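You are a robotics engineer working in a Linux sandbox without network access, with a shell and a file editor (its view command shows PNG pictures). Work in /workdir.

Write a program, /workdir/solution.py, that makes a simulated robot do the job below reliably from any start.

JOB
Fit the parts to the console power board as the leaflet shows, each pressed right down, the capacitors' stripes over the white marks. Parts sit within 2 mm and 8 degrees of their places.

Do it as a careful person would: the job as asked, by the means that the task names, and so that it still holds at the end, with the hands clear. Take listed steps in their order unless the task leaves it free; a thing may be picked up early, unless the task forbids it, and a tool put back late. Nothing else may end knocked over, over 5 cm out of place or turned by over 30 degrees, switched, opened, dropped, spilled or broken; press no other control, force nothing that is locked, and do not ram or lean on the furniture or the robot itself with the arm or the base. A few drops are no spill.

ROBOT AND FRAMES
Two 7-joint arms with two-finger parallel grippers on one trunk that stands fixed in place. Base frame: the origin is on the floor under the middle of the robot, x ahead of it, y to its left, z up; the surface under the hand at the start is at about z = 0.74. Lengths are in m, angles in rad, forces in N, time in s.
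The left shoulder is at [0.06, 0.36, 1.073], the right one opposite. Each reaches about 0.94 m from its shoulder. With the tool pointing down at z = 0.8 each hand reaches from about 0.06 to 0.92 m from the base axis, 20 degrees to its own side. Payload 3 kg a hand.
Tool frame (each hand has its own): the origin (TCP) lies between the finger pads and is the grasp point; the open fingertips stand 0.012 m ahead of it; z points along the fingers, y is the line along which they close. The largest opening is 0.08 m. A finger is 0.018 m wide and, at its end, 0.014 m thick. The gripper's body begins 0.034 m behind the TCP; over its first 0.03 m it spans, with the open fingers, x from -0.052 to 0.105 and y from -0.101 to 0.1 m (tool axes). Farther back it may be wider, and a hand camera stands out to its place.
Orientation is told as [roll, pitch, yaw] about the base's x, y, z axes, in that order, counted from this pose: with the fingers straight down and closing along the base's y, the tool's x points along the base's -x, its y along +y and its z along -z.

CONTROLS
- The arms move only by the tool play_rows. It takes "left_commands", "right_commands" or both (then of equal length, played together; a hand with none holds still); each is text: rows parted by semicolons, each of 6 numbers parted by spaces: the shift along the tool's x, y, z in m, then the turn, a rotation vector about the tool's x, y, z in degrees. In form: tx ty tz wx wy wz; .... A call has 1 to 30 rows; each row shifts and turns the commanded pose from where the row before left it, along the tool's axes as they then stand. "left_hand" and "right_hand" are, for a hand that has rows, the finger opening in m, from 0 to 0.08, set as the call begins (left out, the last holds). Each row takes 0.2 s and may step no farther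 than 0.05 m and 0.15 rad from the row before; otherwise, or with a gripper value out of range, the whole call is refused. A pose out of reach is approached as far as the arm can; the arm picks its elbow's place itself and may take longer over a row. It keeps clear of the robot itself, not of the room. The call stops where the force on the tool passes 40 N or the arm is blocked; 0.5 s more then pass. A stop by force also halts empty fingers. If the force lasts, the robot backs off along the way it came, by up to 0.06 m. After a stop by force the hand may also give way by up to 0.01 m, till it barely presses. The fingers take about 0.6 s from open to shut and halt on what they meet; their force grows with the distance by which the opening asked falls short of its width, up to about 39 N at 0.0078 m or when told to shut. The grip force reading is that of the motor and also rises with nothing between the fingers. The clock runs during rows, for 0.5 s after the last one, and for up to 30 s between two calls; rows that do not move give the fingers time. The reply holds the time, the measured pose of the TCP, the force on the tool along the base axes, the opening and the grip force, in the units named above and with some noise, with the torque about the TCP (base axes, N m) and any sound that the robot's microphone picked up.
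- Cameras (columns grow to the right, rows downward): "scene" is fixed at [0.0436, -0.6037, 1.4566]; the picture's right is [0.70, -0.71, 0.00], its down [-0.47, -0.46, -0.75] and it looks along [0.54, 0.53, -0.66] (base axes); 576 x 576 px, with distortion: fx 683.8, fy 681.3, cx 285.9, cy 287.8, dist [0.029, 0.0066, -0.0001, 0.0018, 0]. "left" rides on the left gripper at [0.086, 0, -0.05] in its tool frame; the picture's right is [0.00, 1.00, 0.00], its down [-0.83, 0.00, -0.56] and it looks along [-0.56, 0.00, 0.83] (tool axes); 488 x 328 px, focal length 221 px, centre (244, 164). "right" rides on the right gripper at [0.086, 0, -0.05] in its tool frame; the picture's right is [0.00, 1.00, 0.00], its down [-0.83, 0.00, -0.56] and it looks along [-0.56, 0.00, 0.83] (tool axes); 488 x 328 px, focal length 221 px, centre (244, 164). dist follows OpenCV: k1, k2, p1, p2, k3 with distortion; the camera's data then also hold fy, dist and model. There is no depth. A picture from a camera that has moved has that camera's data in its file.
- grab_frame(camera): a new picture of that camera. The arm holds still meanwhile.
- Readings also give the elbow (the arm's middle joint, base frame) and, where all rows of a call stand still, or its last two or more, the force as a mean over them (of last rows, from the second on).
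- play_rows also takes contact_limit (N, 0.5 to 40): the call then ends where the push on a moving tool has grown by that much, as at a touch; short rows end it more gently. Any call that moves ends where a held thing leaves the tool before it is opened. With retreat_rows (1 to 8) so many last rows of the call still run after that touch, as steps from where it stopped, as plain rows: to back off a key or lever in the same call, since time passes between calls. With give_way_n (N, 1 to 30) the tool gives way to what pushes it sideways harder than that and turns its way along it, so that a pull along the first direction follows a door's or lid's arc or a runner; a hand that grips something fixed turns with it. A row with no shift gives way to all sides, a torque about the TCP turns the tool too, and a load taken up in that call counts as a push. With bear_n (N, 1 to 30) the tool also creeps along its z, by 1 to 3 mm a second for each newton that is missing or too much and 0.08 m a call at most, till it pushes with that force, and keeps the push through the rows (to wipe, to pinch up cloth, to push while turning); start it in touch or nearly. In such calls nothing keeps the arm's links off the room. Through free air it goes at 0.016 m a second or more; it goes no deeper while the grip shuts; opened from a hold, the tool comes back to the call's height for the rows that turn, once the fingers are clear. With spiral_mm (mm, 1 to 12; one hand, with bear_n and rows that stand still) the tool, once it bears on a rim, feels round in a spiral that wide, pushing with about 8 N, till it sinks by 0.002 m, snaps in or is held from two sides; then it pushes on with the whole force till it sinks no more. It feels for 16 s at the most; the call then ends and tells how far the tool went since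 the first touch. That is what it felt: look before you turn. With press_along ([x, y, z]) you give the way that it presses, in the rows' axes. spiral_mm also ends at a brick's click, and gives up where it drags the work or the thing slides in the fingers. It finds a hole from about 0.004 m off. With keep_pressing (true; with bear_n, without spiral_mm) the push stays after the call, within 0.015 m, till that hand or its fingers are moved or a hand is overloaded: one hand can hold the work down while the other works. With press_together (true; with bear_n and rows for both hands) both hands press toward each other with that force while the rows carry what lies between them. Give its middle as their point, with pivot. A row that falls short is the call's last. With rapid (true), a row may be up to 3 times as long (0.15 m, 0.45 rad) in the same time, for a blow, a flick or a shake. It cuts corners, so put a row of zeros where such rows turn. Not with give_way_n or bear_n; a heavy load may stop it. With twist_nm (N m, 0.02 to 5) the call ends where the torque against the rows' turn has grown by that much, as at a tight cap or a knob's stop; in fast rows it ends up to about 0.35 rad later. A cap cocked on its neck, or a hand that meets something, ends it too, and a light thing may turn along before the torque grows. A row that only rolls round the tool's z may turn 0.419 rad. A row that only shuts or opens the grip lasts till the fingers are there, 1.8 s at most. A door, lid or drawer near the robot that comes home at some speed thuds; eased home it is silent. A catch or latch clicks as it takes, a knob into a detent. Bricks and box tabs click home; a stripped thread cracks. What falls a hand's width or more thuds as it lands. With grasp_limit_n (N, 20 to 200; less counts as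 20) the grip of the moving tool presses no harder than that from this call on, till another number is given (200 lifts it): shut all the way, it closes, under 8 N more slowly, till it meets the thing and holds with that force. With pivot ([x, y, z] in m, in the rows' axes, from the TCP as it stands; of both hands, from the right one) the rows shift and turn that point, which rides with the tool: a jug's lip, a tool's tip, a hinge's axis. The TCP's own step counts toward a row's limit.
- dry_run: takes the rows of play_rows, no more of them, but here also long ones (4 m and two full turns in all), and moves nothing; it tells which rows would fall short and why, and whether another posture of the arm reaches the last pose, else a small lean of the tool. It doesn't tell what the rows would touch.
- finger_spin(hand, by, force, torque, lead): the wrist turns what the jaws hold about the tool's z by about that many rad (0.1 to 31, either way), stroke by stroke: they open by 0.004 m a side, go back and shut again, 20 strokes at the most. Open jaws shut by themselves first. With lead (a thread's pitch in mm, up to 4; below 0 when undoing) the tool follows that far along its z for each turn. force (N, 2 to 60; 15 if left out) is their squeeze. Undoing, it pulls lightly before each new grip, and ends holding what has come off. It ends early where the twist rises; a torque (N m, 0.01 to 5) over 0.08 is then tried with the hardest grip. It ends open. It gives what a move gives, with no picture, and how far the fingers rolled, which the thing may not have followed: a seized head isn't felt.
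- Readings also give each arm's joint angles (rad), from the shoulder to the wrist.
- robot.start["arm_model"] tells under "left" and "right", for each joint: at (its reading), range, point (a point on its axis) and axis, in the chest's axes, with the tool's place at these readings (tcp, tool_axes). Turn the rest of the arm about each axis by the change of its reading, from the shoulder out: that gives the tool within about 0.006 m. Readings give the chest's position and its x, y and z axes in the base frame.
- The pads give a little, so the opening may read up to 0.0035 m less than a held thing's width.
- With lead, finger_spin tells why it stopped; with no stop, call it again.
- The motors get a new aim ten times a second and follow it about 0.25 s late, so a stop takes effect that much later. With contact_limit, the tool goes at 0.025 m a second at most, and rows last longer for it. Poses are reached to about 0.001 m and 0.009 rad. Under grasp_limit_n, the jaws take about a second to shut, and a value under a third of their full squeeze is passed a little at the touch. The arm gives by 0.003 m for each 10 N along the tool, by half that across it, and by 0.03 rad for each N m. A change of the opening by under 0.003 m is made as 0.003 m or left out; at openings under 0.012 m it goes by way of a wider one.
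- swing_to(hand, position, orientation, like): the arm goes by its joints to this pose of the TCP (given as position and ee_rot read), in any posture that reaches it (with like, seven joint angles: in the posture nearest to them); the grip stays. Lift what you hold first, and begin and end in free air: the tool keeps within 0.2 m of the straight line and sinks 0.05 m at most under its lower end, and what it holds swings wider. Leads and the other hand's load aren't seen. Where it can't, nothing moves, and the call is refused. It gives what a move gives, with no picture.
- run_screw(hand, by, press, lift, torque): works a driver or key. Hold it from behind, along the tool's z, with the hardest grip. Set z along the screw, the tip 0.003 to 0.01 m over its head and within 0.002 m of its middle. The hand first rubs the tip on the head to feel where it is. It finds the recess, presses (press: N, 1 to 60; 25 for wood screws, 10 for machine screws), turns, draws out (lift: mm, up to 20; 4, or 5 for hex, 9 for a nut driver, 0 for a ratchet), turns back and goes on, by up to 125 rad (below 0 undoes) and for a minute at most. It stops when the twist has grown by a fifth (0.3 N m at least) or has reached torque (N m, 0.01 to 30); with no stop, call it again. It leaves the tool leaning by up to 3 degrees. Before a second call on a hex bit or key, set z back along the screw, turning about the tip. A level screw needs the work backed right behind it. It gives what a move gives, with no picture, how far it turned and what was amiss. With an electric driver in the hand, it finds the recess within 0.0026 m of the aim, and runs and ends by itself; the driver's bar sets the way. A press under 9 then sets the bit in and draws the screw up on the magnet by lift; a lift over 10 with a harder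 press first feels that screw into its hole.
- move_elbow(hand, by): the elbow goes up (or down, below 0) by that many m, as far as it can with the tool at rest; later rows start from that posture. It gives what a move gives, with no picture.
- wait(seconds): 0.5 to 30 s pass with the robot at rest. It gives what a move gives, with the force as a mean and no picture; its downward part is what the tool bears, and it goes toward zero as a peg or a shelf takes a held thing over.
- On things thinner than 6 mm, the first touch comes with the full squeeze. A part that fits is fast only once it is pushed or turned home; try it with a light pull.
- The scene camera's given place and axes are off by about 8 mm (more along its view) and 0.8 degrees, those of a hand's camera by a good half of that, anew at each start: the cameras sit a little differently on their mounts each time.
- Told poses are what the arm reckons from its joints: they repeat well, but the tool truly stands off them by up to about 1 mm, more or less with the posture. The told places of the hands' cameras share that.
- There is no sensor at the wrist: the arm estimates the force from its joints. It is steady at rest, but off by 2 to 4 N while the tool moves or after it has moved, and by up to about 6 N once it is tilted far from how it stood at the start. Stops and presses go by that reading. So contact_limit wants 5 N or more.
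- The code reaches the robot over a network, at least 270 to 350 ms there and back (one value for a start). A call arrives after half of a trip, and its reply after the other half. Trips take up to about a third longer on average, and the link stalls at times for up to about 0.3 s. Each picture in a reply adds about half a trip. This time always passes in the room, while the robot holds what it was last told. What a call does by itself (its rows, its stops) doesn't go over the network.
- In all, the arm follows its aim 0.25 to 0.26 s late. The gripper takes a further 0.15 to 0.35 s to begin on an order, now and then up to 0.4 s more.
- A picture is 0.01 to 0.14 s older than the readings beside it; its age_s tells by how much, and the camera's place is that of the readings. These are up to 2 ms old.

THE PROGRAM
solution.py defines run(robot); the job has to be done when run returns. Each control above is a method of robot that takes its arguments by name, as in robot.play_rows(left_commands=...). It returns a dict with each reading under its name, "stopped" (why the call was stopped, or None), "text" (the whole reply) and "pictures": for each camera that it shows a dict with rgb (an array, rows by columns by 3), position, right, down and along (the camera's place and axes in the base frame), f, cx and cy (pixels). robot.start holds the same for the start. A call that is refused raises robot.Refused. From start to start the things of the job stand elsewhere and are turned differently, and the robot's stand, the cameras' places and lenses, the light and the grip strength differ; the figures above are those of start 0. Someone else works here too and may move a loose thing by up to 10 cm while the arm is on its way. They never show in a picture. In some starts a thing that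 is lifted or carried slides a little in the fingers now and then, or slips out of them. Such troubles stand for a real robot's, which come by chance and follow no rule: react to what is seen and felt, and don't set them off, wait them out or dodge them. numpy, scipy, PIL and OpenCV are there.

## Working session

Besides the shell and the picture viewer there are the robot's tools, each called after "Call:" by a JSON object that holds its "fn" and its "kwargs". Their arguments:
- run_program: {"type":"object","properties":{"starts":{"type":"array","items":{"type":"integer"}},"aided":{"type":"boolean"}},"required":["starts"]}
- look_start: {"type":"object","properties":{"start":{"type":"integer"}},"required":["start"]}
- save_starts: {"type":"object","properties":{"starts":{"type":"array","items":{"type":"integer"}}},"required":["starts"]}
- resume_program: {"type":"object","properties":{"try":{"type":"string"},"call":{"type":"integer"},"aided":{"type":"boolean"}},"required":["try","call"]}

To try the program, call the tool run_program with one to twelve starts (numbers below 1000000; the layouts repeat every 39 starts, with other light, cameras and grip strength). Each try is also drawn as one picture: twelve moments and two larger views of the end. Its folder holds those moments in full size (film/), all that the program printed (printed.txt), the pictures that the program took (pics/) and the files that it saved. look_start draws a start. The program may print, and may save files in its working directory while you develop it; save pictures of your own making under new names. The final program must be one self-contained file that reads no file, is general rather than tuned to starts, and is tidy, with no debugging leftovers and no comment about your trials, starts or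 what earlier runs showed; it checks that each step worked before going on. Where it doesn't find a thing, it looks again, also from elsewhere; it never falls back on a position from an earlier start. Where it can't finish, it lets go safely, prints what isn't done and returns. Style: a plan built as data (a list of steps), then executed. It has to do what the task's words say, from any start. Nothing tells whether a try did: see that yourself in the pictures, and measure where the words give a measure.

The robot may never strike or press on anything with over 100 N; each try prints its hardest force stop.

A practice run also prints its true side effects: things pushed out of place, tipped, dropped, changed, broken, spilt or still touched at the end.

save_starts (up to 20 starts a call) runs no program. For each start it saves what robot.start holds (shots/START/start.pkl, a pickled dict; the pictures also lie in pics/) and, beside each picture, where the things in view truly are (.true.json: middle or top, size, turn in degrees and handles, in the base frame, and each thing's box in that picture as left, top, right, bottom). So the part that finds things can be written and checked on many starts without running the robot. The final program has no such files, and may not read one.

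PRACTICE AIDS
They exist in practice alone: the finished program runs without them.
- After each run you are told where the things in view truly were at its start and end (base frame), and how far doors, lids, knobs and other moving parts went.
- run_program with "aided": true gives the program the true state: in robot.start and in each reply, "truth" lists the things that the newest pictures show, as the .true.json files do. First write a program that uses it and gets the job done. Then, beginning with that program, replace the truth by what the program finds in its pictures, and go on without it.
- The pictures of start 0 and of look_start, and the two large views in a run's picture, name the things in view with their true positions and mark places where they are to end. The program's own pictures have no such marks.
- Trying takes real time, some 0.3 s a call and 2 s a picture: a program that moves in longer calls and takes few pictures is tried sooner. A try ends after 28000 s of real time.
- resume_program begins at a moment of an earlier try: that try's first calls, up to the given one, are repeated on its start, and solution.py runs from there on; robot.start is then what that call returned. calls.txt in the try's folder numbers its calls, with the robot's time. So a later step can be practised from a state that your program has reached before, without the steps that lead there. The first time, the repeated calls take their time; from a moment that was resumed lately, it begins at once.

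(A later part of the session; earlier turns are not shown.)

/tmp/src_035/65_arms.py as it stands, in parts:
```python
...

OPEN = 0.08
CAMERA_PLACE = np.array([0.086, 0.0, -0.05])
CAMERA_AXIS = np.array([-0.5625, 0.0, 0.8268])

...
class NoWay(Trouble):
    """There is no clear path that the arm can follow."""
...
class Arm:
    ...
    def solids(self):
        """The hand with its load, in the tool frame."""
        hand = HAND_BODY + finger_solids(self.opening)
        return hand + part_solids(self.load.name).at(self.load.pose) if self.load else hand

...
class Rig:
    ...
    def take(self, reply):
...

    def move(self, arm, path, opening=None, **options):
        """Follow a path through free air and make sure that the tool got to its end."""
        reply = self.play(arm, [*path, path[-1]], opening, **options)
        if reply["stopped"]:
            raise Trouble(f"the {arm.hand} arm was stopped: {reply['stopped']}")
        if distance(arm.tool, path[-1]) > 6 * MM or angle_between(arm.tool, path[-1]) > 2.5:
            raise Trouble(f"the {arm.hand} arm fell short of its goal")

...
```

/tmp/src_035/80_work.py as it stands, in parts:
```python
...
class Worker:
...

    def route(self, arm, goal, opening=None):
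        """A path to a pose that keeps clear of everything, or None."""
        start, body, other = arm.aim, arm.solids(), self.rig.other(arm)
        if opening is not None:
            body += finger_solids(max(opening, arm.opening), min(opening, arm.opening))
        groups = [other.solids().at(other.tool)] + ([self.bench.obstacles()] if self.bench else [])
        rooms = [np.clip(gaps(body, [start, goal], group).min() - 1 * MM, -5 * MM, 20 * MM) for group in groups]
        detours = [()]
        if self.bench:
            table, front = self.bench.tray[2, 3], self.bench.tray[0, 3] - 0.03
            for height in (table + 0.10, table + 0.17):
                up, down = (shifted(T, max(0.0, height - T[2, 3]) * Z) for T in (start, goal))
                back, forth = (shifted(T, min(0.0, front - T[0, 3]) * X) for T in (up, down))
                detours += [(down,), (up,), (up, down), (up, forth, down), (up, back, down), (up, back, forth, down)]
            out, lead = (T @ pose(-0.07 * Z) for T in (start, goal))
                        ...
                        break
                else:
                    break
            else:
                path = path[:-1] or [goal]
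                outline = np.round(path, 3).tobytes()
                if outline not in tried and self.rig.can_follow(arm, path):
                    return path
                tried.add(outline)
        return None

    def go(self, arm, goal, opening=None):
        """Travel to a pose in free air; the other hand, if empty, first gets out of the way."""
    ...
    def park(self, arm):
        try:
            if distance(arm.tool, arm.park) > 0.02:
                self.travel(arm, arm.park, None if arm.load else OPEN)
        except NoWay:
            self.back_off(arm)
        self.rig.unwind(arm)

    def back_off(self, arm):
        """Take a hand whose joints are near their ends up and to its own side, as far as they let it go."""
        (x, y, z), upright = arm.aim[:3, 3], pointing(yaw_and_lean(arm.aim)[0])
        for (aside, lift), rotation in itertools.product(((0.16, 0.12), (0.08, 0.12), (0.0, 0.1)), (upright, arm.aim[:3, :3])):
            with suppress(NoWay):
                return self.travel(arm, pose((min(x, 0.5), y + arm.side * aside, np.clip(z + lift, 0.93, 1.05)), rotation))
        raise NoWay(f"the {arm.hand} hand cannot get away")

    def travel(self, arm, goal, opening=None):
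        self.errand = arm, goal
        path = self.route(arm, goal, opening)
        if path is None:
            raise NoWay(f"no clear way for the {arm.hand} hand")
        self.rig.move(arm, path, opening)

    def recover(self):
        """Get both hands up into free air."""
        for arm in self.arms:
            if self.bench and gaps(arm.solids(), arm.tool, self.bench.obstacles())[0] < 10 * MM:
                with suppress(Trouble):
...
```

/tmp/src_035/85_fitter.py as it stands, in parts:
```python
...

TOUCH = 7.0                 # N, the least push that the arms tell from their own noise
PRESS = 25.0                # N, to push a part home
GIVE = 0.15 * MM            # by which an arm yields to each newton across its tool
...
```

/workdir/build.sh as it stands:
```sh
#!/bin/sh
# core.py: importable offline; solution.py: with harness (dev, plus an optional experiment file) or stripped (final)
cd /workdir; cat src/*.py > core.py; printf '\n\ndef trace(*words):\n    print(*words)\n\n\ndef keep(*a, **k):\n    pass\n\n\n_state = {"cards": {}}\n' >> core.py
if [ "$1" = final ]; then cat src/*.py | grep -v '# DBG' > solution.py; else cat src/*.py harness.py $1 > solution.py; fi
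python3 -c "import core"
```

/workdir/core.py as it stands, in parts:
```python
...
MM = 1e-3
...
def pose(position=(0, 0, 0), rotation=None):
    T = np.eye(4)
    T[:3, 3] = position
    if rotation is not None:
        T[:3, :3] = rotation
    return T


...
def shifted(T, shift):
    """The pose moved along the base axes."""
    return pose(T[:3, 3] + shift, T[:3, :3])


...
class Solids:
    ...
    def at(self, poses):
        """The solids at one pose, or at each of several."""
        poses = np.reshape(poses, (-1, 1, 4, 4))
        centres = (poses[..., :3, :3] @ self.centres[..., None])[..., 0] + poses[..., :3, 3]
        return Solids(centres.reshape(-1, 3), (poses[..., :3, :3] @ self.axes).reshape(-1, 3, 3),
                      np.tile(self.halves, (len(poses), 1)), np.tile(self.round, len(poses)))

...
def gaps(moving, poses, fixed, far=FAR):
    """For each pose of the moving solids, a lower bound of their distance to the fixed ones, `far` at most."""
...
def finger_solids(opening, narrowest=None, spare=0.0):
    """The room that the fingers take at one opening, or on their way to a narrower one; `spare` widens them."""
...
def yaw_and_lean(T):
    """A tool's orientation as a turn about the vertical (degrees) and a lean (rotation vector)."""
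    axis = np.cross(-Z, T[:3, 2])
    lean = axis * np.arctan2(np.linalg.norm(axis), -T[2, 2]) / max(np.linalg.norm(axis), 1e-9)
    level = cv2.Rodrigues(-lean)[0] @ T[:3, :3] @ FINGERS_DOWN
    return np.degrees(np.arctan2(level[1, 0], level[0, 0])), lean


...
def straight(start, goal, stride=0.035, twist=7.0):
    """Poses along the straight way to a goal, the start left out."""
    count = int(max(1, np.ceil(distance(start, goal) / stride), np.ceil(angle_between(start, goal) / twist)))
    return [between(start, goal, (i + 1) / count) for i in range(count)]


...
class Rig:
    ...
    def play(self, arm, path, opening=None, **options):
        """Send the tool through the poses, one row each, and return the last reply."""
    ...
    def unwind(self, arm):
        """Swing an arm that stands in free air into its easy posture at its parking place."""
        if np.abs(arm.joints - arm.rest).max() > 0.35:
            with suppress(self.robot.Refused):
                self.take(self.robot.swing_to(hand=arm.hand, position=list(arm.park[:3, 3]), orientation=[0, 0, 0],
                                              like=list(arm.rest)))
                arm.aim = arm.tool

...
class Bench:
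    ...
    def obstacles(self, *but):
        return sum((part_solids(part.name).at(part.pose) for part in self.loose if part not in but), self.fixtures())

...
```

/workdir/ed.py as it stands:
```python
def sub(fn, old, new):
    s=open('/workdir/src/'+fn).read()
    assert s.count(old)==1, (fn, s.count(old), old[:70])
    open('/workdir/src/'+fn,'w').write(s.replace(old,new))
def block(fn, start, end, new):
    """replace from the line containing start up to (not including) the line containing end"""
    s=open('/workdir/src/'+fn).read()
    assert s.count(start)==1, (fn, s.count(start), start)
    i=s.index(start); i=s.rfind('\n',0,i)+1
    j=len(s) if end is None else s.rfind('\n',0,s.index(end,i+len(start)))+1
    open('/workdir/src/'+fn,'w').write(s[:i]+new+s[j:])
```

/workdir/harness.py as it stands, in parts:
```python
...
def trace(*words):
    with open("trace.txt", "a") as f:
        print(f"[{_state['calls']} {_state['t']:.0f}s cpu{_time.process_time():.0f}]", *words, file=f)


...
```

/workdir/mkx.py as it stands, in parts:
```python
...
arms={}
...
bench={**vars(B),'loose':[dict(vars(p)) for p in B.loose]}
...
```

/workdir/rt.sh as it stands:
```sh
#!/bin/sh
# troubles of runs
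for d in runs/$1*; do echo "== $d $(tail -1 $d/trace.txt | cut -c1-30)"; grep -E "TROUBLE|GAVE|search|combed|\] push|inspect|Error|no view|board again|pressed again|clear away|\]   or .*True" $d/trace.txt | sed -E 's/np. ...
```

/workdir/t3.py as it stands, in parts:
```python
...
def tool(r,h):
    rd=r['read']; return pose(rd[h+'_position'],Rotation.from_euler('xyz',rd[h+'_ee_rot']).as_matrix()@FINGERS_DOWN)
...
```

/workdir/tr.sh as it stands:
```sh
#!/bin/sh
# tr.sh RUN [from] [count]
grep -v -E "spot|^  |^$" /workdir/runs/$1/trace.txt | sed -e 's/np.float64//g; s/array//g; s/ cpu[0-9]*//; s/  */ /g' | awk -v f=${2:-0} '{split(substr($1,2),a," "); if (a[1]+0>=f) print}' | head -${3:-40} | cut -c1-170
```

```bash
cd /workdir && ./rt.sh 035 130 22 | grep -v "dry:"
```

```text
== runs/035_start127 [806 1503s cpu200] end
[137] TROUBLE the part slipped out of the left hand
[137] search round mains connector [595.78 289.13 747.8 ]
[146] combed []
[379] TROUBLE the part slipped out of the right hand
[379] search round transformer [660.82 -19.03 747.8 ]
[388] combed [(([643.2 , -31.11, 786.24]), 265, (0.27)), (([646.45, -29.85, 787.33]), 686, (0.6))]
[388] clear away transformer [646.45 -29.85 787.33]
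[508] TROUBLE the part has slid in the fingers
[508] inspect [185. 40. 120.] 4
[708] search table large capacitor
== runs/035_start128 [785 1533s cpu208] end
[124] or 8.9 (True, ((14), ([-0., -0., 0.])), (0), (0))
[124] push left [-13.24 78.9 0. ] ((9), ([ 0., -0., 0.])) 0.0 False
[140] push left [19.73 3.28 0. ] ((-80), ([ 0., -0., 0.])) 0.0 False
[576] or 6.2 (True, ((-149), ([ 0., -0., 0.])), (0), (0))
[576] push right [ -4.06 -19.58 0. ] ((78), ([ 0., -0., 0.])) 0.0 False
== runs/035_start129 [744 1468s cpu203] end
[197] push right [-36.84 -71.01 0. ] ((-117), ([ 0.46, -0.24, 0. ])) 0.0 False
[327] TROUBLE the part is not where it was
[469] or 7.2 (True, ((90.0), ([-0., -0., 0.])), (0), (0))
[469] push left [-34.77 3.99 0. ] ((173), ([ 0., -0., 0.])) 0.08 False
[531] or 6.6 (True, ((60), ([-0., 0., 0.])), (0), (0))
[531] push right [ 32.68 -12.52 0. ] ((69), ([-0.09, -0.24, 0. ])) 0.0 False
[720] TROUBLE the part has slid in the fingers
[720] inspect [-185. 40. 120.] 4
== runs/035_start130 [646 1255s cpu155] end
== runs/035_start131 [669 1302s cpu145] end
[75] or 10.1 (True, ((-15), ([-0.07, -0.25, 0. ])), (0), (0))
[75] push right [-0.98 19.98 0. ] ((2), ([-0.52, -0.03, 0. ])) 0.08 False
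[190] TROUBLE the part is not where it was
== runs/035_start132 [659 1210s cpu137] end
== runs/035_start134 [1051 558s cpu100] end
[75] push right [-36.99 33.64 0. ] ((-132), ([-0.18, -0.19, 0. ])) 0.08 False
[260] TROUBLE the part sits otherwise in the fingers than was planned
[346] no view: the right hand cannot get away
 return self.fetch(planner, parts) if parts else self.search_table(planner.name)
 raise RuntimeError("call budget")
RuntimeError: call budget
== runs/035_start135 [701 1331s cpu127] end
[130] TROUBLE the part is not where it was
== runs/035_start136 [922 1802s cpu315] end
[214] TROUBLE the part is not where it was
[214] search round disc varistor [415.52 229.79 747.88]
[237] TROUBLE the part is not where it was
[237] search round disc varistor [415.66 229.58 747.88]
[257] combed []
[257] search table disc varistor
[310] TROUBLE the part is not where it was
[310] search round disc varistor [415.21 230.25 747.88]
[326] combed []
[326] search table disc varistor
[373] TROUBLE the part is not where it was
[373] search round disc varistor [415.52 229.55 747.88]
[399] TROUBLE the part is not where it was
[399] search round disc varistor [415.87 229.23 747.88]
[422] TROUBLE the part is not where it was
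[422] search round disc varistor [415.61 229.29 747.88]
[639] or 5.9 (True, ((-6e-15), ([ 0., -0., 0.])), (0), (0))
[639] push left [ 1.05 19.97 0. ] ((177), ([ 0., -0., 0.])) 0.0 False
[686] TROUBLE the right arm fell short of its goal
[686] inspect [185. 40. 120.] 5
[712] or 6.2 (True, ((75.0), ([-0., 0., 0.])), (0), (0))
[712] push right [33.92 -8.62 0. ] ((-14), ([ 0., -0., 0.])) 0.0 False
== runs/035_start139 [791 1614s cpu228] end
[201] TROUBLE the right arm fell short of its goal
[208] push right [-13.43 14.82 0. ] ((132), ([ 0., -0., 0.])) 0.0 False
[229] TROUBLE the part has moved
[511] or 7.1 (True, ((-30), ([ 0., -0., 0.])), (0), (0))
[599] TROUBLE the part slipped out of the left hand
[599] search round transistor heat sink [ 519.33 -122.46 748.07]
[733] TROUBLE the part slipped out of the right hand
[733] search round large capacitor [ 679.57 -321.34 748.07]
== runs/035_start141 [713 1376s cpu172] end
[347] TROUBLE the right arm fell short of its goal
[348] inspect [ -0. -60. 120.] 4
[508] push left [-1.17 79.99 0. ] ((88), ([-0.26, 0.26, 0. ])) 0.08 False
== runs/035_start144 [945 1821s cpu259] end
[105] inspect [ 0. -60. 120.] 4
[122] TROUBLE the part sits otherwise in the fingers than was planned
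[283] push right [20. 0.3 0. ] ((0.0), ([ 0., -0., 0.])) 0.0 True
[301] push right [19.99 0.45 0. ] ((0.0), ([ 0., -0., 0.])) 0.0 True
[320] push right [20. 0.45 0. ] ((0.0), ([ 0., -0., 0.])) 0.0 True
[337] push right [19.99 0.62 0. ] ((14), ([ 0., -0., 0.])) 0.0 True
[355] push right [20. 0.32 0. ] ((14), ([ 0., -0., 0.])) 0.0 True
[374] push right [19.99 0.5 0. ] ((29), ([ 0., -0., 0.])) 0.0 True
[391] push right [-19.99 -0.5 0. ] ((1), ([ 0.26, 0.01, -0. ])) 0.08 False
[406] push right [20. 0.23 0. ] ((-30), ([ 0., -0., 0.])) 0.0 True
[423] push right [19.99 0.46 0. ] ((-88), ([-0.01, 0.26, 0. ])) 0.08 False
[438] push right [ 25.16 -24.34 0. ] ((43), ([ 0.37, -0. , 0. ])) 0.0 False
```

```bash
cd /workdir && export OMP_NUM_THREADS=1 OPENBLAS_NUM_THREADS=1 && cat > xb.py <<'E'
def experiment(fitter, X):
    rig = fitter.rig; arm = rig.arms["right"]
    def show(tag, reply):
        print(tag, np.round(arm.tool[:3, 3] * 1e3), np.round(yaw_and_lean(arm.tool)[0]), np.round(yaw_and_lean(arm.tool)[1], 2), arm.joints, reply["stopped"], reply["text"][:reply["text"].find("time:")][:300])
    for k in range(3):
        reply = rig.play(arm, straight(arm.aim, shifted(arm.aim, (0, -0.03, 0.05))))
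        show("up", reply)
    rig.unwind(arm)
    print("after", np.round(arm.tool[:3, 3] * 1e3), arm.joints)
E
python3 mkx.py 035_start134 267 xb.py && ./build.sh xr.py
```

```text
(no output)
```

Call:
{"fn": "resume_program", "kwargs": {"try": "035_start134", "call": 267, "aided": true}}

```text
start 134: the program ran to its end; ended at 569 s after 5 calls; force stops 0; side effects: none; picture: runs/036_start134/film.png
truly, at the start (base frame, m): mains connector middle [0.531, 0.361, 0.749], turned -101.0 degrees; disc varistor middle [0.365, 0.23, 0.763], turned -90.0 degrees; film capacitor middle [0.554, -0.267, 0.753], turned 43.0 degrees; copper choke middle [0.423, 0.318, 0.758], turned 122.0 degrees; bridge rectifier middle [0.365, -0.15, 0.763], turned 90.0 degrees; large capacitor middle [0.382, 0.193, 0.759], turned -144.0 degrees; large capacitor middle [0.423, -0.265, 0.759], turned -87.0 degrees; transistor heat sink middle [0.268, 0.047, 0.754], turned -175.0 degrees; transformer middle [0.37, -0.305, 0.765], turned -81.0 degrees; small capacitor middle [0.54, 0.202, 0.756], turned 168.0 degrees; small capacitor middle [0.487, -0.173, 0.756], turned 13.0 degrees; small capacitor middle [0.36, 0.065, 0.756], turned 51.0 degrees; output connector middle [0.349, -0.253, 0.755], turned 3.0 degrees; leaflet middle [0.68, 0.01, 0.873], turned -90.0 degrees; console power board middle [0.465, 0.01, 0.757], turned -90.0 degrees; green job tray middle [0.425, 0.01, 0.767], turned -90.0 degrees
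truly, at the end (base frame, m): mains connector middle [0.431, 0.106, 0.77], turned -90.0 degrees; disc varistor middle [0.365, 0.23, 0.763], turned -90.0 degrees; film capacitor middle [0.324, -0.015, 0.753], turned 0.0 degrees; copper choke middle [0.423, 0.318, 0.758], turned 122.0 degrees; bridge rectifier middle [0.365, -0.15, 0.763], turned 90.0 degrees; large capacitor middle [0.382, 0.193, 0.759], turned -144.0 degrees; large capacitor middle [0.423, -0.265, 0.759], turned -87.0 degrees; transistor heat sink middle [0.268, 0.047, 0.754], turned -176.0 degrees; transformer middle [0.37, -0.305, 0.765], turned -81.0 degrees; small capacitor middle [0.54, 0.202, 0.756], turned 168.0 degrees; small capacitor middle [0.487, -0.173, 0.756], turned 13.0 degrees; small capacitor middle [0.36, 0.065, 0.756], turned 51.0 degrees; output connector middle [0.467, -0.09, 0.769], turned -90.0 degrees; white parts box inner wall middle [0.372, -0.7, 0.741], turned to 0.0 degrees (shut 90.0, open 0.0); white parts box left front ear middle [0.481, -0.748, 0.741], turned to -0.0 degrees (shut 90.0, open 0.0); white parts box wall top middle [0.372, -0.725, 0.741], turned to -0.0 degrees (shut 90.0, open 0.0)
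truly, parts that move: white parts box inner wall turns from 90 (shut) to 0 (open) degrees: 0 at the start, 0 to 0 on the way, 0 at the end; white parts box left front ear turns from 90 (shut) to 0 (open) degrees: -0 at the start, -0 to -0 on the way, -0 at the end; white parts box wall top turns from 90 (shut) to 0 (open) degrees: -0 at the start, -0 to -0 on the way, -0 at the end
up [324. -68. 857.] 90.0 [ 0.21 -0.    0.  ] [-0.23  0.58  1.21  2.37  2.27 -0.54 -3.09] None 
up [325. -98. 907.] 90.0 [ 0.21 -0.    0.  ] [-0.47  0.41  1.34  2.36  2.65 -0.57 -3.5 ] None 
up [ 324. -107.  924.] 90.0 [ 0.22 -0.01  0.  ] [-0.59  0.35  1.42  2.37  2.77 -0.57 -3.64] None 
after [ 500. -450. 1010.] [-0.09 -0.22 -0.12  2.48 -0.03  0.88 -0.18]
```

```bash
cd /workdir && export OMP_NUM_THREADS=1 OPENBLAS_NUM_THREADS=1 && cat > /tmp/e.py <<'E'
from ed import *
sub('80_work.py','''    def route(self, arm, goal, opening=None):
        """A path to a pose that keeps clear of everything, or None."""
        start, body, other = arm.aim, arm.solids(), self.rig.other(arm)
        if opening is not None:
            body += finger_solids(max(opening, arm.opening), min(opening, arm.opening))
        groups = [other.solids().at(other.tool)] + ([self.bench.obstacles()] if self.bench else [])
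''','''    def surroundings(self, arm):
        """What a hand has to keep clear of: the other hand, and the things on the bench once they are known."""
        other = self.rig.other(arm)
        return [other.solids().at(other.tool)] + ([self.bench.obstacles()] if self.bench else [])

    def route(self, arm, goal, opening=None):
        """A path to a pose that keeps clear of everything, or None."""
        start, body, groups = arm.aim, arm.solids(), self.surroundings(arm)
        if opening is not None:
            body += finger_solids(max(opening, arm.opening), min(opening, arm.opening))
''')
sub('80_work.py','''                tried.add(outline)
        return None''','''                tried.add(outline)
                if len(tried) == 8:
                    break
        return None''')
block('80_work.py','    def back_off(self, arm):','    def travel(self','''    def back_off(self, arm):
        """Take a hand up and to its own side, as far as its joints let it go, until it has room to swing."""
        def room(path):
            return min(gaps(arm.solids(), path, group).min() for group in self.surroundings(arm))

        for elbow_lift in (0.1, -0.2, 0.1):
            x, y, z = arm.aim[:3, 3]
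            goals = [(min(x, 0.5), y + arm.side * aside, np.clip(z + 0.1, 0.97, 1.05)) for aside in (0.14, 0.07, 0.0)]
            path = max((straight(arm.aim, pose(goal, arm.aim[:3, :3]), 0.015) for goal in goals), key=room)
            if room(path) < min(5 * MM, room([arm.aim]) - 1 * MM):
                break
            self.rig.play(arm, path, contact_limit=2 * TOUCH)
            trace("  backed off", arm.tool[:3, 3] * 1e3, arm.joints)  # DBG
            if arm.tool[2, 3] > 0.915:
                return
            self.rig.lift_elbow(arm, elbow_lift)
        raise NoWay(f"the {arm.hand} hand cannot get away")

''')
sub('65_arms.py','''    def move(self, arm, path''','''    def lift_elbow(self, arm, by):
        with suppress(self.robot.Refused):
            self.take(self.robot.move_elbow(hand=arm.hand, by=by))

    def move(self, arm, path''')
sub('85_fitter.py','''TOUCH = 7.0                 # N, the least push that the arms tell from their own noise
''','')
sub('65_arms.py','''OPEN = 0.08
''','''OPEN = 0.08
TOUCH = 7.0                 # N, the least push that the arms tell from their own noise
''')
E
./e.sh; cat harness.py; cat > xb.py <<'E'
def experiment(fitter, X):
    rig = fitter.rig; arm = rig.arms["right"]
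    for by in (0.1, -0.2, 0.1):
        rig.lift_elbow(arm, by)
        print(by, np.round(arm.tool[:3, 3] * 1e3), arm.joints)
    fitter.park(arm)
    print("after", np.round(arm.tool[:3, 3] * 1e3), arm.joints)
E
python3 mkx.py 035_start134 267 xb.py && ./build.sh xr.py
```

```text
# ---- development harness
import pickle as _pickle, time as _time, traceback as _traceback
np.set_printoptions(precision=2, suppress=True, linewidth=200)
_state = {"calls": 0, "t": 0.0, "rgb": {}, "cards": {}}


def trace(*words):
    with open("trace.txt", "a") as f:
        print(f"[{_state['calls']} {_state['t']:.0f}s cpu{_time.process_time():.0f}]", *words, file=f)


def keep(tag, views, **things):
    import zlib
    slim = []
    for v in views:
        d = dict(vars(v))
        d["call"] = _state["rgb"][zlib.crc32(v.rgb[::7, ::7].tobytes())]
        d["rgb"] = None
        d["even"] = float(np.std(v.colours[..., 1] / (v.rgb[..., 1] + 1e-3), where=v.rgb[..., 1] > 20)) > 1e-4
        d["card"] = _state["cards"][v.hand]
        d["colours"] = None
        d["hidden"] = v.hidden.astype(np.float16)
        slim.append(d)
    for k, t in things.items():
        if isinstance(t, Part):
            things[k] = dict(vars(t))
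        if isinstance(t, Bench):
            things[k] = {**vars(t), "loose": [dict(vars(p)) for p in t.loose]}
    with open("keep.pkl", "ab") as f:
        _pickle.dump(zlib.compress(_pickle.dumps((tag, _state["calls"], slim, things))), f)


class _Proxy:
    def __init__(self, robot):
        self._robot, self.Refused, self._log = robot, robot.Refused, open("log.pkl", "wb")
        self.start = self._keep("start", {}, robot.start)

    def _keep(self, name, args, reply):
        slim = dict(reply)
        slim["pictures"] = {c: {**p, "rgb": cv2.imencode(".png", p["rgb"])[1]} for c, p in (reply.get("pictures") or {}).items()}
        if name == "grab_frame":
            import zlib
            _state["rgb"][zlib.crc32(reply["pictures"][args["camera"]]["rgb"][::7, ::7].tobytes())] = _state["calls"]
        _pickle.dump((name, args, slim), self._log)
        self._log.flush()
        _state["t"] = reply.get("time", _state["t"])
        if reply.get("stopped") or "heard" in reply.get("text", ""):
            trace("   reply:", str(reply.get("stopped"))[:110], [l for l in reply["text"].split("\n") if "heard" in l or "went" in l])
        return {k: v for k, v in reply.items() if k != "truth"}

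    def __getattr__(self, name):
        def call(**args):
            _state["calls"] += 1
            if _state["calls"] > 1050:
                raise RuntimeError("call budget")
            try:
                return self._keep(name, args, getattr(self._robot, name)(**args))
            except self.Refused as e:
                _pickle.dump((name, args, {"refused": str(e)}), self._log)
                raise
        return call


_run = run


def run(robot):
    cv2.setNumThreads(1)
    try:
        _run(_Proxy(robot))
    except Exception:
        trace(_traceback.format_exc())
        print(_traceback.format_exc()[-100:])
    trace("end")
```

Call:
{"fn": "resume_program", "kwargs": {"try": "035_start134", "call": 267}}

```text
start 134: the program ran to its end; ended at 581 s after 14 calls; force stops 0; side effects: none; picture: runs/037_start134/film.png
truly, at the start (base frame, m): mains connector middle [0.531, 0.361, 0.749], turned -101.0 degrees; disc varistor middle [0.365, 0.23, 0.763], turned -90.0 degrees; film capacitor middle [0.554, -0.267, 0.753], turned 43.0 degrees; copper choke middle [0.423, 0.318, 0.758], turned 122.0 degrees; bridge rectifier middle [0.365, -0.15, 0.763], turned 90.0 degrees; large capacitor middle [0.382, 0.193, 0.759], turned -144.0 degrees; large capacitor middle [0.423, -0.265, 0.759], turned -87.0 degrees; transistor heat sink middle [0.268, 0.047, 0.754], turned -175.0 degrees; transformer middle [0.37, -0.305, 0.765], turned -81.0 degrees; small capacitor middle [0.54, 0.202, 0.756], turned 168.0 degrees; small capacitor middle [0.487, -0.173, 0.756], turned 13.0 degrees; small capacitor middle [0.36, 0.065, 0.756], turned 51.0 degrees; output connector middle [0.349, -0.253, 0.755], turned 3.0 degrees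; leaflet middle [0.68, 0.01, 0.873], turned -90.0 degrees; console power board middle [0.465, 0.01, 0.757], turned -90.0 degrees; green job tray middle [0.425, 0.01, 0.767], turned -90.0 degrees
truly, at the end (base frame, m): mains connector middle [0.431, 0.106, 0.77], turned -90.0 degrees; disc varistor middle [0.365, 0.23, 0.763], turned -90.0 degrees; film capacitor middle [0.324, -0.015, 0.753], turned 0.0 degrees; copper choke middle [0.423, 0.318, 0.758], turned 122.0 degrees; bridge rectifier middle [0.365, -0.15, 0.763], turned 90.0 degrees; large capacitor middle [0.382, 0.193, 0.759], turned -144.0 degrees; large capacitor middle [0.423, -0.265, 0.759], turned -87.0 degrees; transistor heat sink middle [0.268, 0.047, 0.754], turned -176.0 degrees; transformer middle [0.37, -0.305, 0.765], turned -81.0 degrees; small capacitor middle [0.54, 0.202, 0.756], turned 168.0 degrees; small capacitor middle [0.487, -0.173, 0.756], turned 13.0 degrees; small capacitor middle [0.36, 0.065, 0.756], turned 51.0 degrees; output connector middle [0.467, -0.09, 0.769], turned -90.0 degrees; white parts box inner wall middle [0.372, -0.7, 0.741], turned to 0.0 degrees (shut 90.0, open 0.0); white parts box left front ear middle [0.481, -0.748, 0.741], turned to -0.0 degrees (shut 90.0, open 0.0); white parts box wall top middle [0.372, -0.725, 0.741], turned to -0.0 degrees (shut 90.0, open 0.0)
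truly, parts that move: white parts box inner wall turns from 90 (shut) to 0 (open) degrees: 0 at the start, 0 to 0 on the way, 0 at the end; white parts box left front ear turns from 90 (shut) to 0 (open) degrees: -0 at the start, -0 to -0 on the way, -0 at the end; white parts box wall top turns from 90 (shut) to 0 (open) degrees: -0 at the start, -0 to -0 on the way, -0 at the end
0.1 [324. -38. 807.] [ 0.18  0.56  0.79  2.25  2.43 -0.39 -3.2 ]
-0.2 [325. -38. 807.] [-0.04  0.72  1.09  2.33  1.97 -0.53 -2.79]
0.1 [324. -37. 807.] [ 0.18  0.57  0.8   2.25  2.42 -0.39 -3.2 ]
after [ 500. -450. 1010.] [-0.07 -0.22 -0.13  2.48 -0.04  0.88 -0.18]
```

```bash
cd /workdir && ./build.sh && ./tr.sh 035_start136 205 60; grep -n "review" runs/035_start136/trace.txt | sed -n 4,14p | cut -c1-170; sed -n 40,80p off.py
```

```text
[205 362s] reply: stopped in row 3 (left hand): it sank and bears again, or is held from two sides; the commanded pose is now th ['the left tool went since the first touc
[205 362s] pressed [ 0.01 -0.04 0.09] [ 0.6 -2.9 0.8]
[208 366s] mark C2 [-0.31 0.43] 0.93 0.18
[208 366s] mark D1 [-0.32 0.33] 0.59 0.17
[208 366s] mark C3 [-0.64 0.47] 0.9 0.21
[208 366s] mark RV1 [-0.3 0.28] 0.87 0.14
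[208 366s] mark L1 [-0.43 0.28] 0.78 0.17
[208 366s] mark Q1 [-0.34 0.28] 0.84 0.21
[208 366s] board moved [-0.35 0.34 0.02] 6
[208 366s] FITTED C1
[214 374s] TROUBLE the part is not where it was
[214 374s] search round disc varistor [415.52 229.79 747.88]
[237 426s] TROUBLE the part is not where it was
[237 426s] search round disc varistor [415.66 229.58 747.88]
[257 470s] combed []
[257 470s] search table disc varistor
[310 578s] TROUBLE the part is not where it was
[310 578s] search round disc varistor [415.21 230.25 747.88]
[326 613s] combed []
[326 613s] search table disc varistor
[373 705s] TROUBLE the part is not where it was
[373 705s] search round disc varistor [415.52 229.55 747.88]
[399 765s] TROUBLE the part is not where it was
[399 765s] search round disc varistor [415.87 229.23 747.88]
[422 816s] TROUBLE the part is not where it was
[422 816s] search round disc varistor [415.61 229.29 747.88]
[448 871s] review disc varistor [415.53 229.55 766.87] [-0. 0. 1.] 36 0.22 True 999
[448 871s] fetch RV1 1.4 left (([-0. , -6. , 16.5]), ([ 0., 0., -1.]), (1.0), (0.027999999999999997))
[453 882s] settle [-0.77 0.14 -1.59 0.11 -0.29 0.65] [-0.37 -0.46 -0.09 0.28 0.11 0.14]
[454 884s] close in [-0.07 -0.16 0.61]
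[455 885s] settle [-0.07 -0.16 0.61 0.28 0.11 0.14] [ 0.03 -0.26 -0.99 -0.17 0.28 -0.39]
[456 886s] settle [ 0.03 -0.26 -0.99 -0.17 0.28 -0.39] [ 0.13 0.34 0.41 -0.4 -0.23 0.14]
[457 888s] grip 16.0 of 18.0
[458 890s] draw out [ 1.1 2.5 -1.2] 0.6 3.8
[462 895s] slide 1.0 [-4.84 -0.45 2.66] [ 0.06 -1.38 0.01] 0.55
[462 895s] mark C2 [0.36 0.01] 0.89 0.15
[462 895s] mark D1 [ 0.5 -0.31] 0.47 0.13
[462 895s] mark C3 [ 0.39 -0.09] 0.91 0.17
[462 895s] mark C6 [ 0.25 -0.22] 0.86 0.21
[462 895s] mark RV1 [ 0.43 -0.17] 0.73 0.12
[462 895s] mark L1 [ 0.51 -0.35] 0.89 0.11
[462 895s] mark Q1 [ 0.59 -0.32] 0.89 0.14
[462 895s] mark T1 [ 0.6 -0.31] 0.84 0.17
[462 895s] board moved [ 0.46 -0.29 -0.08] 7
[464 899s] settle [ 0.03 -0.05 0.61 -0.11 -0.28 -0.02] [ 0.03 0.25 -0.29 0.11 0.17 -0.14]
[465 900s] above [0.03 0.25 8.89]
[466 904s] reply: stopped in row 3 (left hand): it sank and bears again, or is held from two sides; the commanded pose is now th ['the left tool went since the first touc
[466 904s] pressed [ 0.53 -0.65 -0.61] [ 1.8 -2.1 4.1]
[469 909s] mark C2 [0.16 0.09] 0.88 0.16
[469 909s] mark D1 [0.25 0.05] 0.62 0.14
[469 909s] mark C3 [0.31 0.06] 0.92 0.17
[469 909s] mark C6 [0.5 0.29] 0.86 0.22
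[469 909s] mark L1 [ 0.19 -0.03] 0.91 0.12
[469 909s] mark Q1 [0.44 0.17] 0.89 0.15
[469 909s] mark T1 [0.55 0.02] 0.84 0.18
[469 909s] board moved [0.29 0.07 0.05] 7
[469 909s] FITTED RV1
[477 926s] review bridge rectifier [ 415.38 -150.51 766.38] [-0. 0. 1.] 51 0.21 True 103
[477 926s] fetch D1 0.7 right (([ 0. , 0. , 16.5]), ([ 0., 0., -1.]), (1.0), (0.036))
[482 934s] settle [ 0.95 0.3 0.54 0.4 -0. -0.05] [-0.45 -0.3 0.44 -0.12 0.17 -0.05]
192:[448 871s cpu171]   review disc varistor [415.53 229.55 766.87] [-0.  0.  1.] 36 0.22 True 999
223:[477 926s cpu174]   review bridge rectifier [ 415.38 -150.51  766.38] [-0.  0.  1.] 51 0.21 True 103
259:[509 984s cpu189]   review copper choke [483.53 323.15 757.79] [ 0.    1.   -0.01] 309 0.43 False 999
297:[557 1078s cpu199]   review transformer [379.95  -4.48 769.06] [-0.    0.02  1.  ] 516 0.48 False 143
327:[587 1145s cpu206]   review small capacitor [395.54 116.41 755.94] [ 0.99 -0.11 -0.03] 114 0.27 False 127
365:[639 1243s cpu219]   review small capacitor [515.33 236.04 755.98] [-0.8 -0.6 -0. ] 107 0.25 False 165
375:[653 1282s cpu238]   review small capacitor [516.83 255.15 756.04] [-0.81 -0.59 -0.01] 102 0.24 False 156
415:[712 1402s cpu259]   review small capacitor [ 543.47 -170.67  755.5 ] [ 0.99 -0.14  0.04] 111 0.27 False 97
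429:[729 1441s cpu272]   review small capacitor [ 556.21 -173.51  755.68] [ 0.99 -0.15  0.04] 107 0.26 False 83
439:[743 1473s cpu283]   review small capacitor [ 574.87 -177.97  755.9 ] [ 0.99 -0.15  0.03] 118 0.29 False 112
469:[786 1546s cpu292]   review transistor heat sink [348.92  42.95 754.9 ] [0.   1.   0.02] 547 0.48 False 811
        lab,_=draw(shape,inverse(v.camera)@T,v.lens,(x0,y0,2*half,2*half),sc)
        e=(lab!=np.roll(lab,1,0))|(lab!=np.roll(lab,1,1))
        im[e]=(0.35*im[e]+0.65*np.array((255,0,255))).astype(np.uint8)
    return cv2.rotate(im,cv2.ROTATE_180)
def sheet(ims,n,name='v/a.png'):
    ims=list(ims)
    while len(ims)%n: ims.append(np.zeros_like(ims[0]))
    cv2.imwrite('/workdir/'+name,np.vstack([np.hstack(ims[i:i+n]) for i in range(0,len(ims),n)]))
def readlog(run):
    out=[]
    with open(f'/workdir/runs/{run}/log.pkl','rb') as f:
        while True:
            try: out.append(pickle.load(f))
            except EOFError: return out
def unpack(r):
    r=dict(r); r['pictures']={c:{**p,'rgb':cv2.imdecode(p['rgb'],1)} for c,p in r.get('pictures',{}).items()}
    return r
class Replay:
    class Refused(Exception): pass
    def __init__(s,run,strict=True):
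        s.log=readlog(run); s.start=unpack(s.log[0][2]); s.i=0; s.strict=strict
    def __getattr__(s,name):
        def call(**a):
            s.i+=1
            if s.i>=len(s.log): raise KeyboardInterrupt('end of log')
            n,b,r=s.log[s.i]
            if n!=name or (s.strict and a!=b): raise KeyboardInterrupt(f'diverged at {s.i}: {n} {str(b)[:100]} / {name} {str(a)[:100]}')
            if 'refused' in r: raise s.Refused(r['refused'])
            return unpack(r)
        return call
def views_of(run):
    out=[];last=None
    for i,(n,a,r) in enumerate(readlog(run)):
        if n=='grab_frame':
            v=mkview(a['camera'],{**unpack(r),'read':last}); v.call=i; out.append(v)
        elif 'left_position' in r: last=r
    return out
def truth_of(run):
    D={}
    for n,a,r in readlog(run):
        for t in r.get('truth',[]):
```

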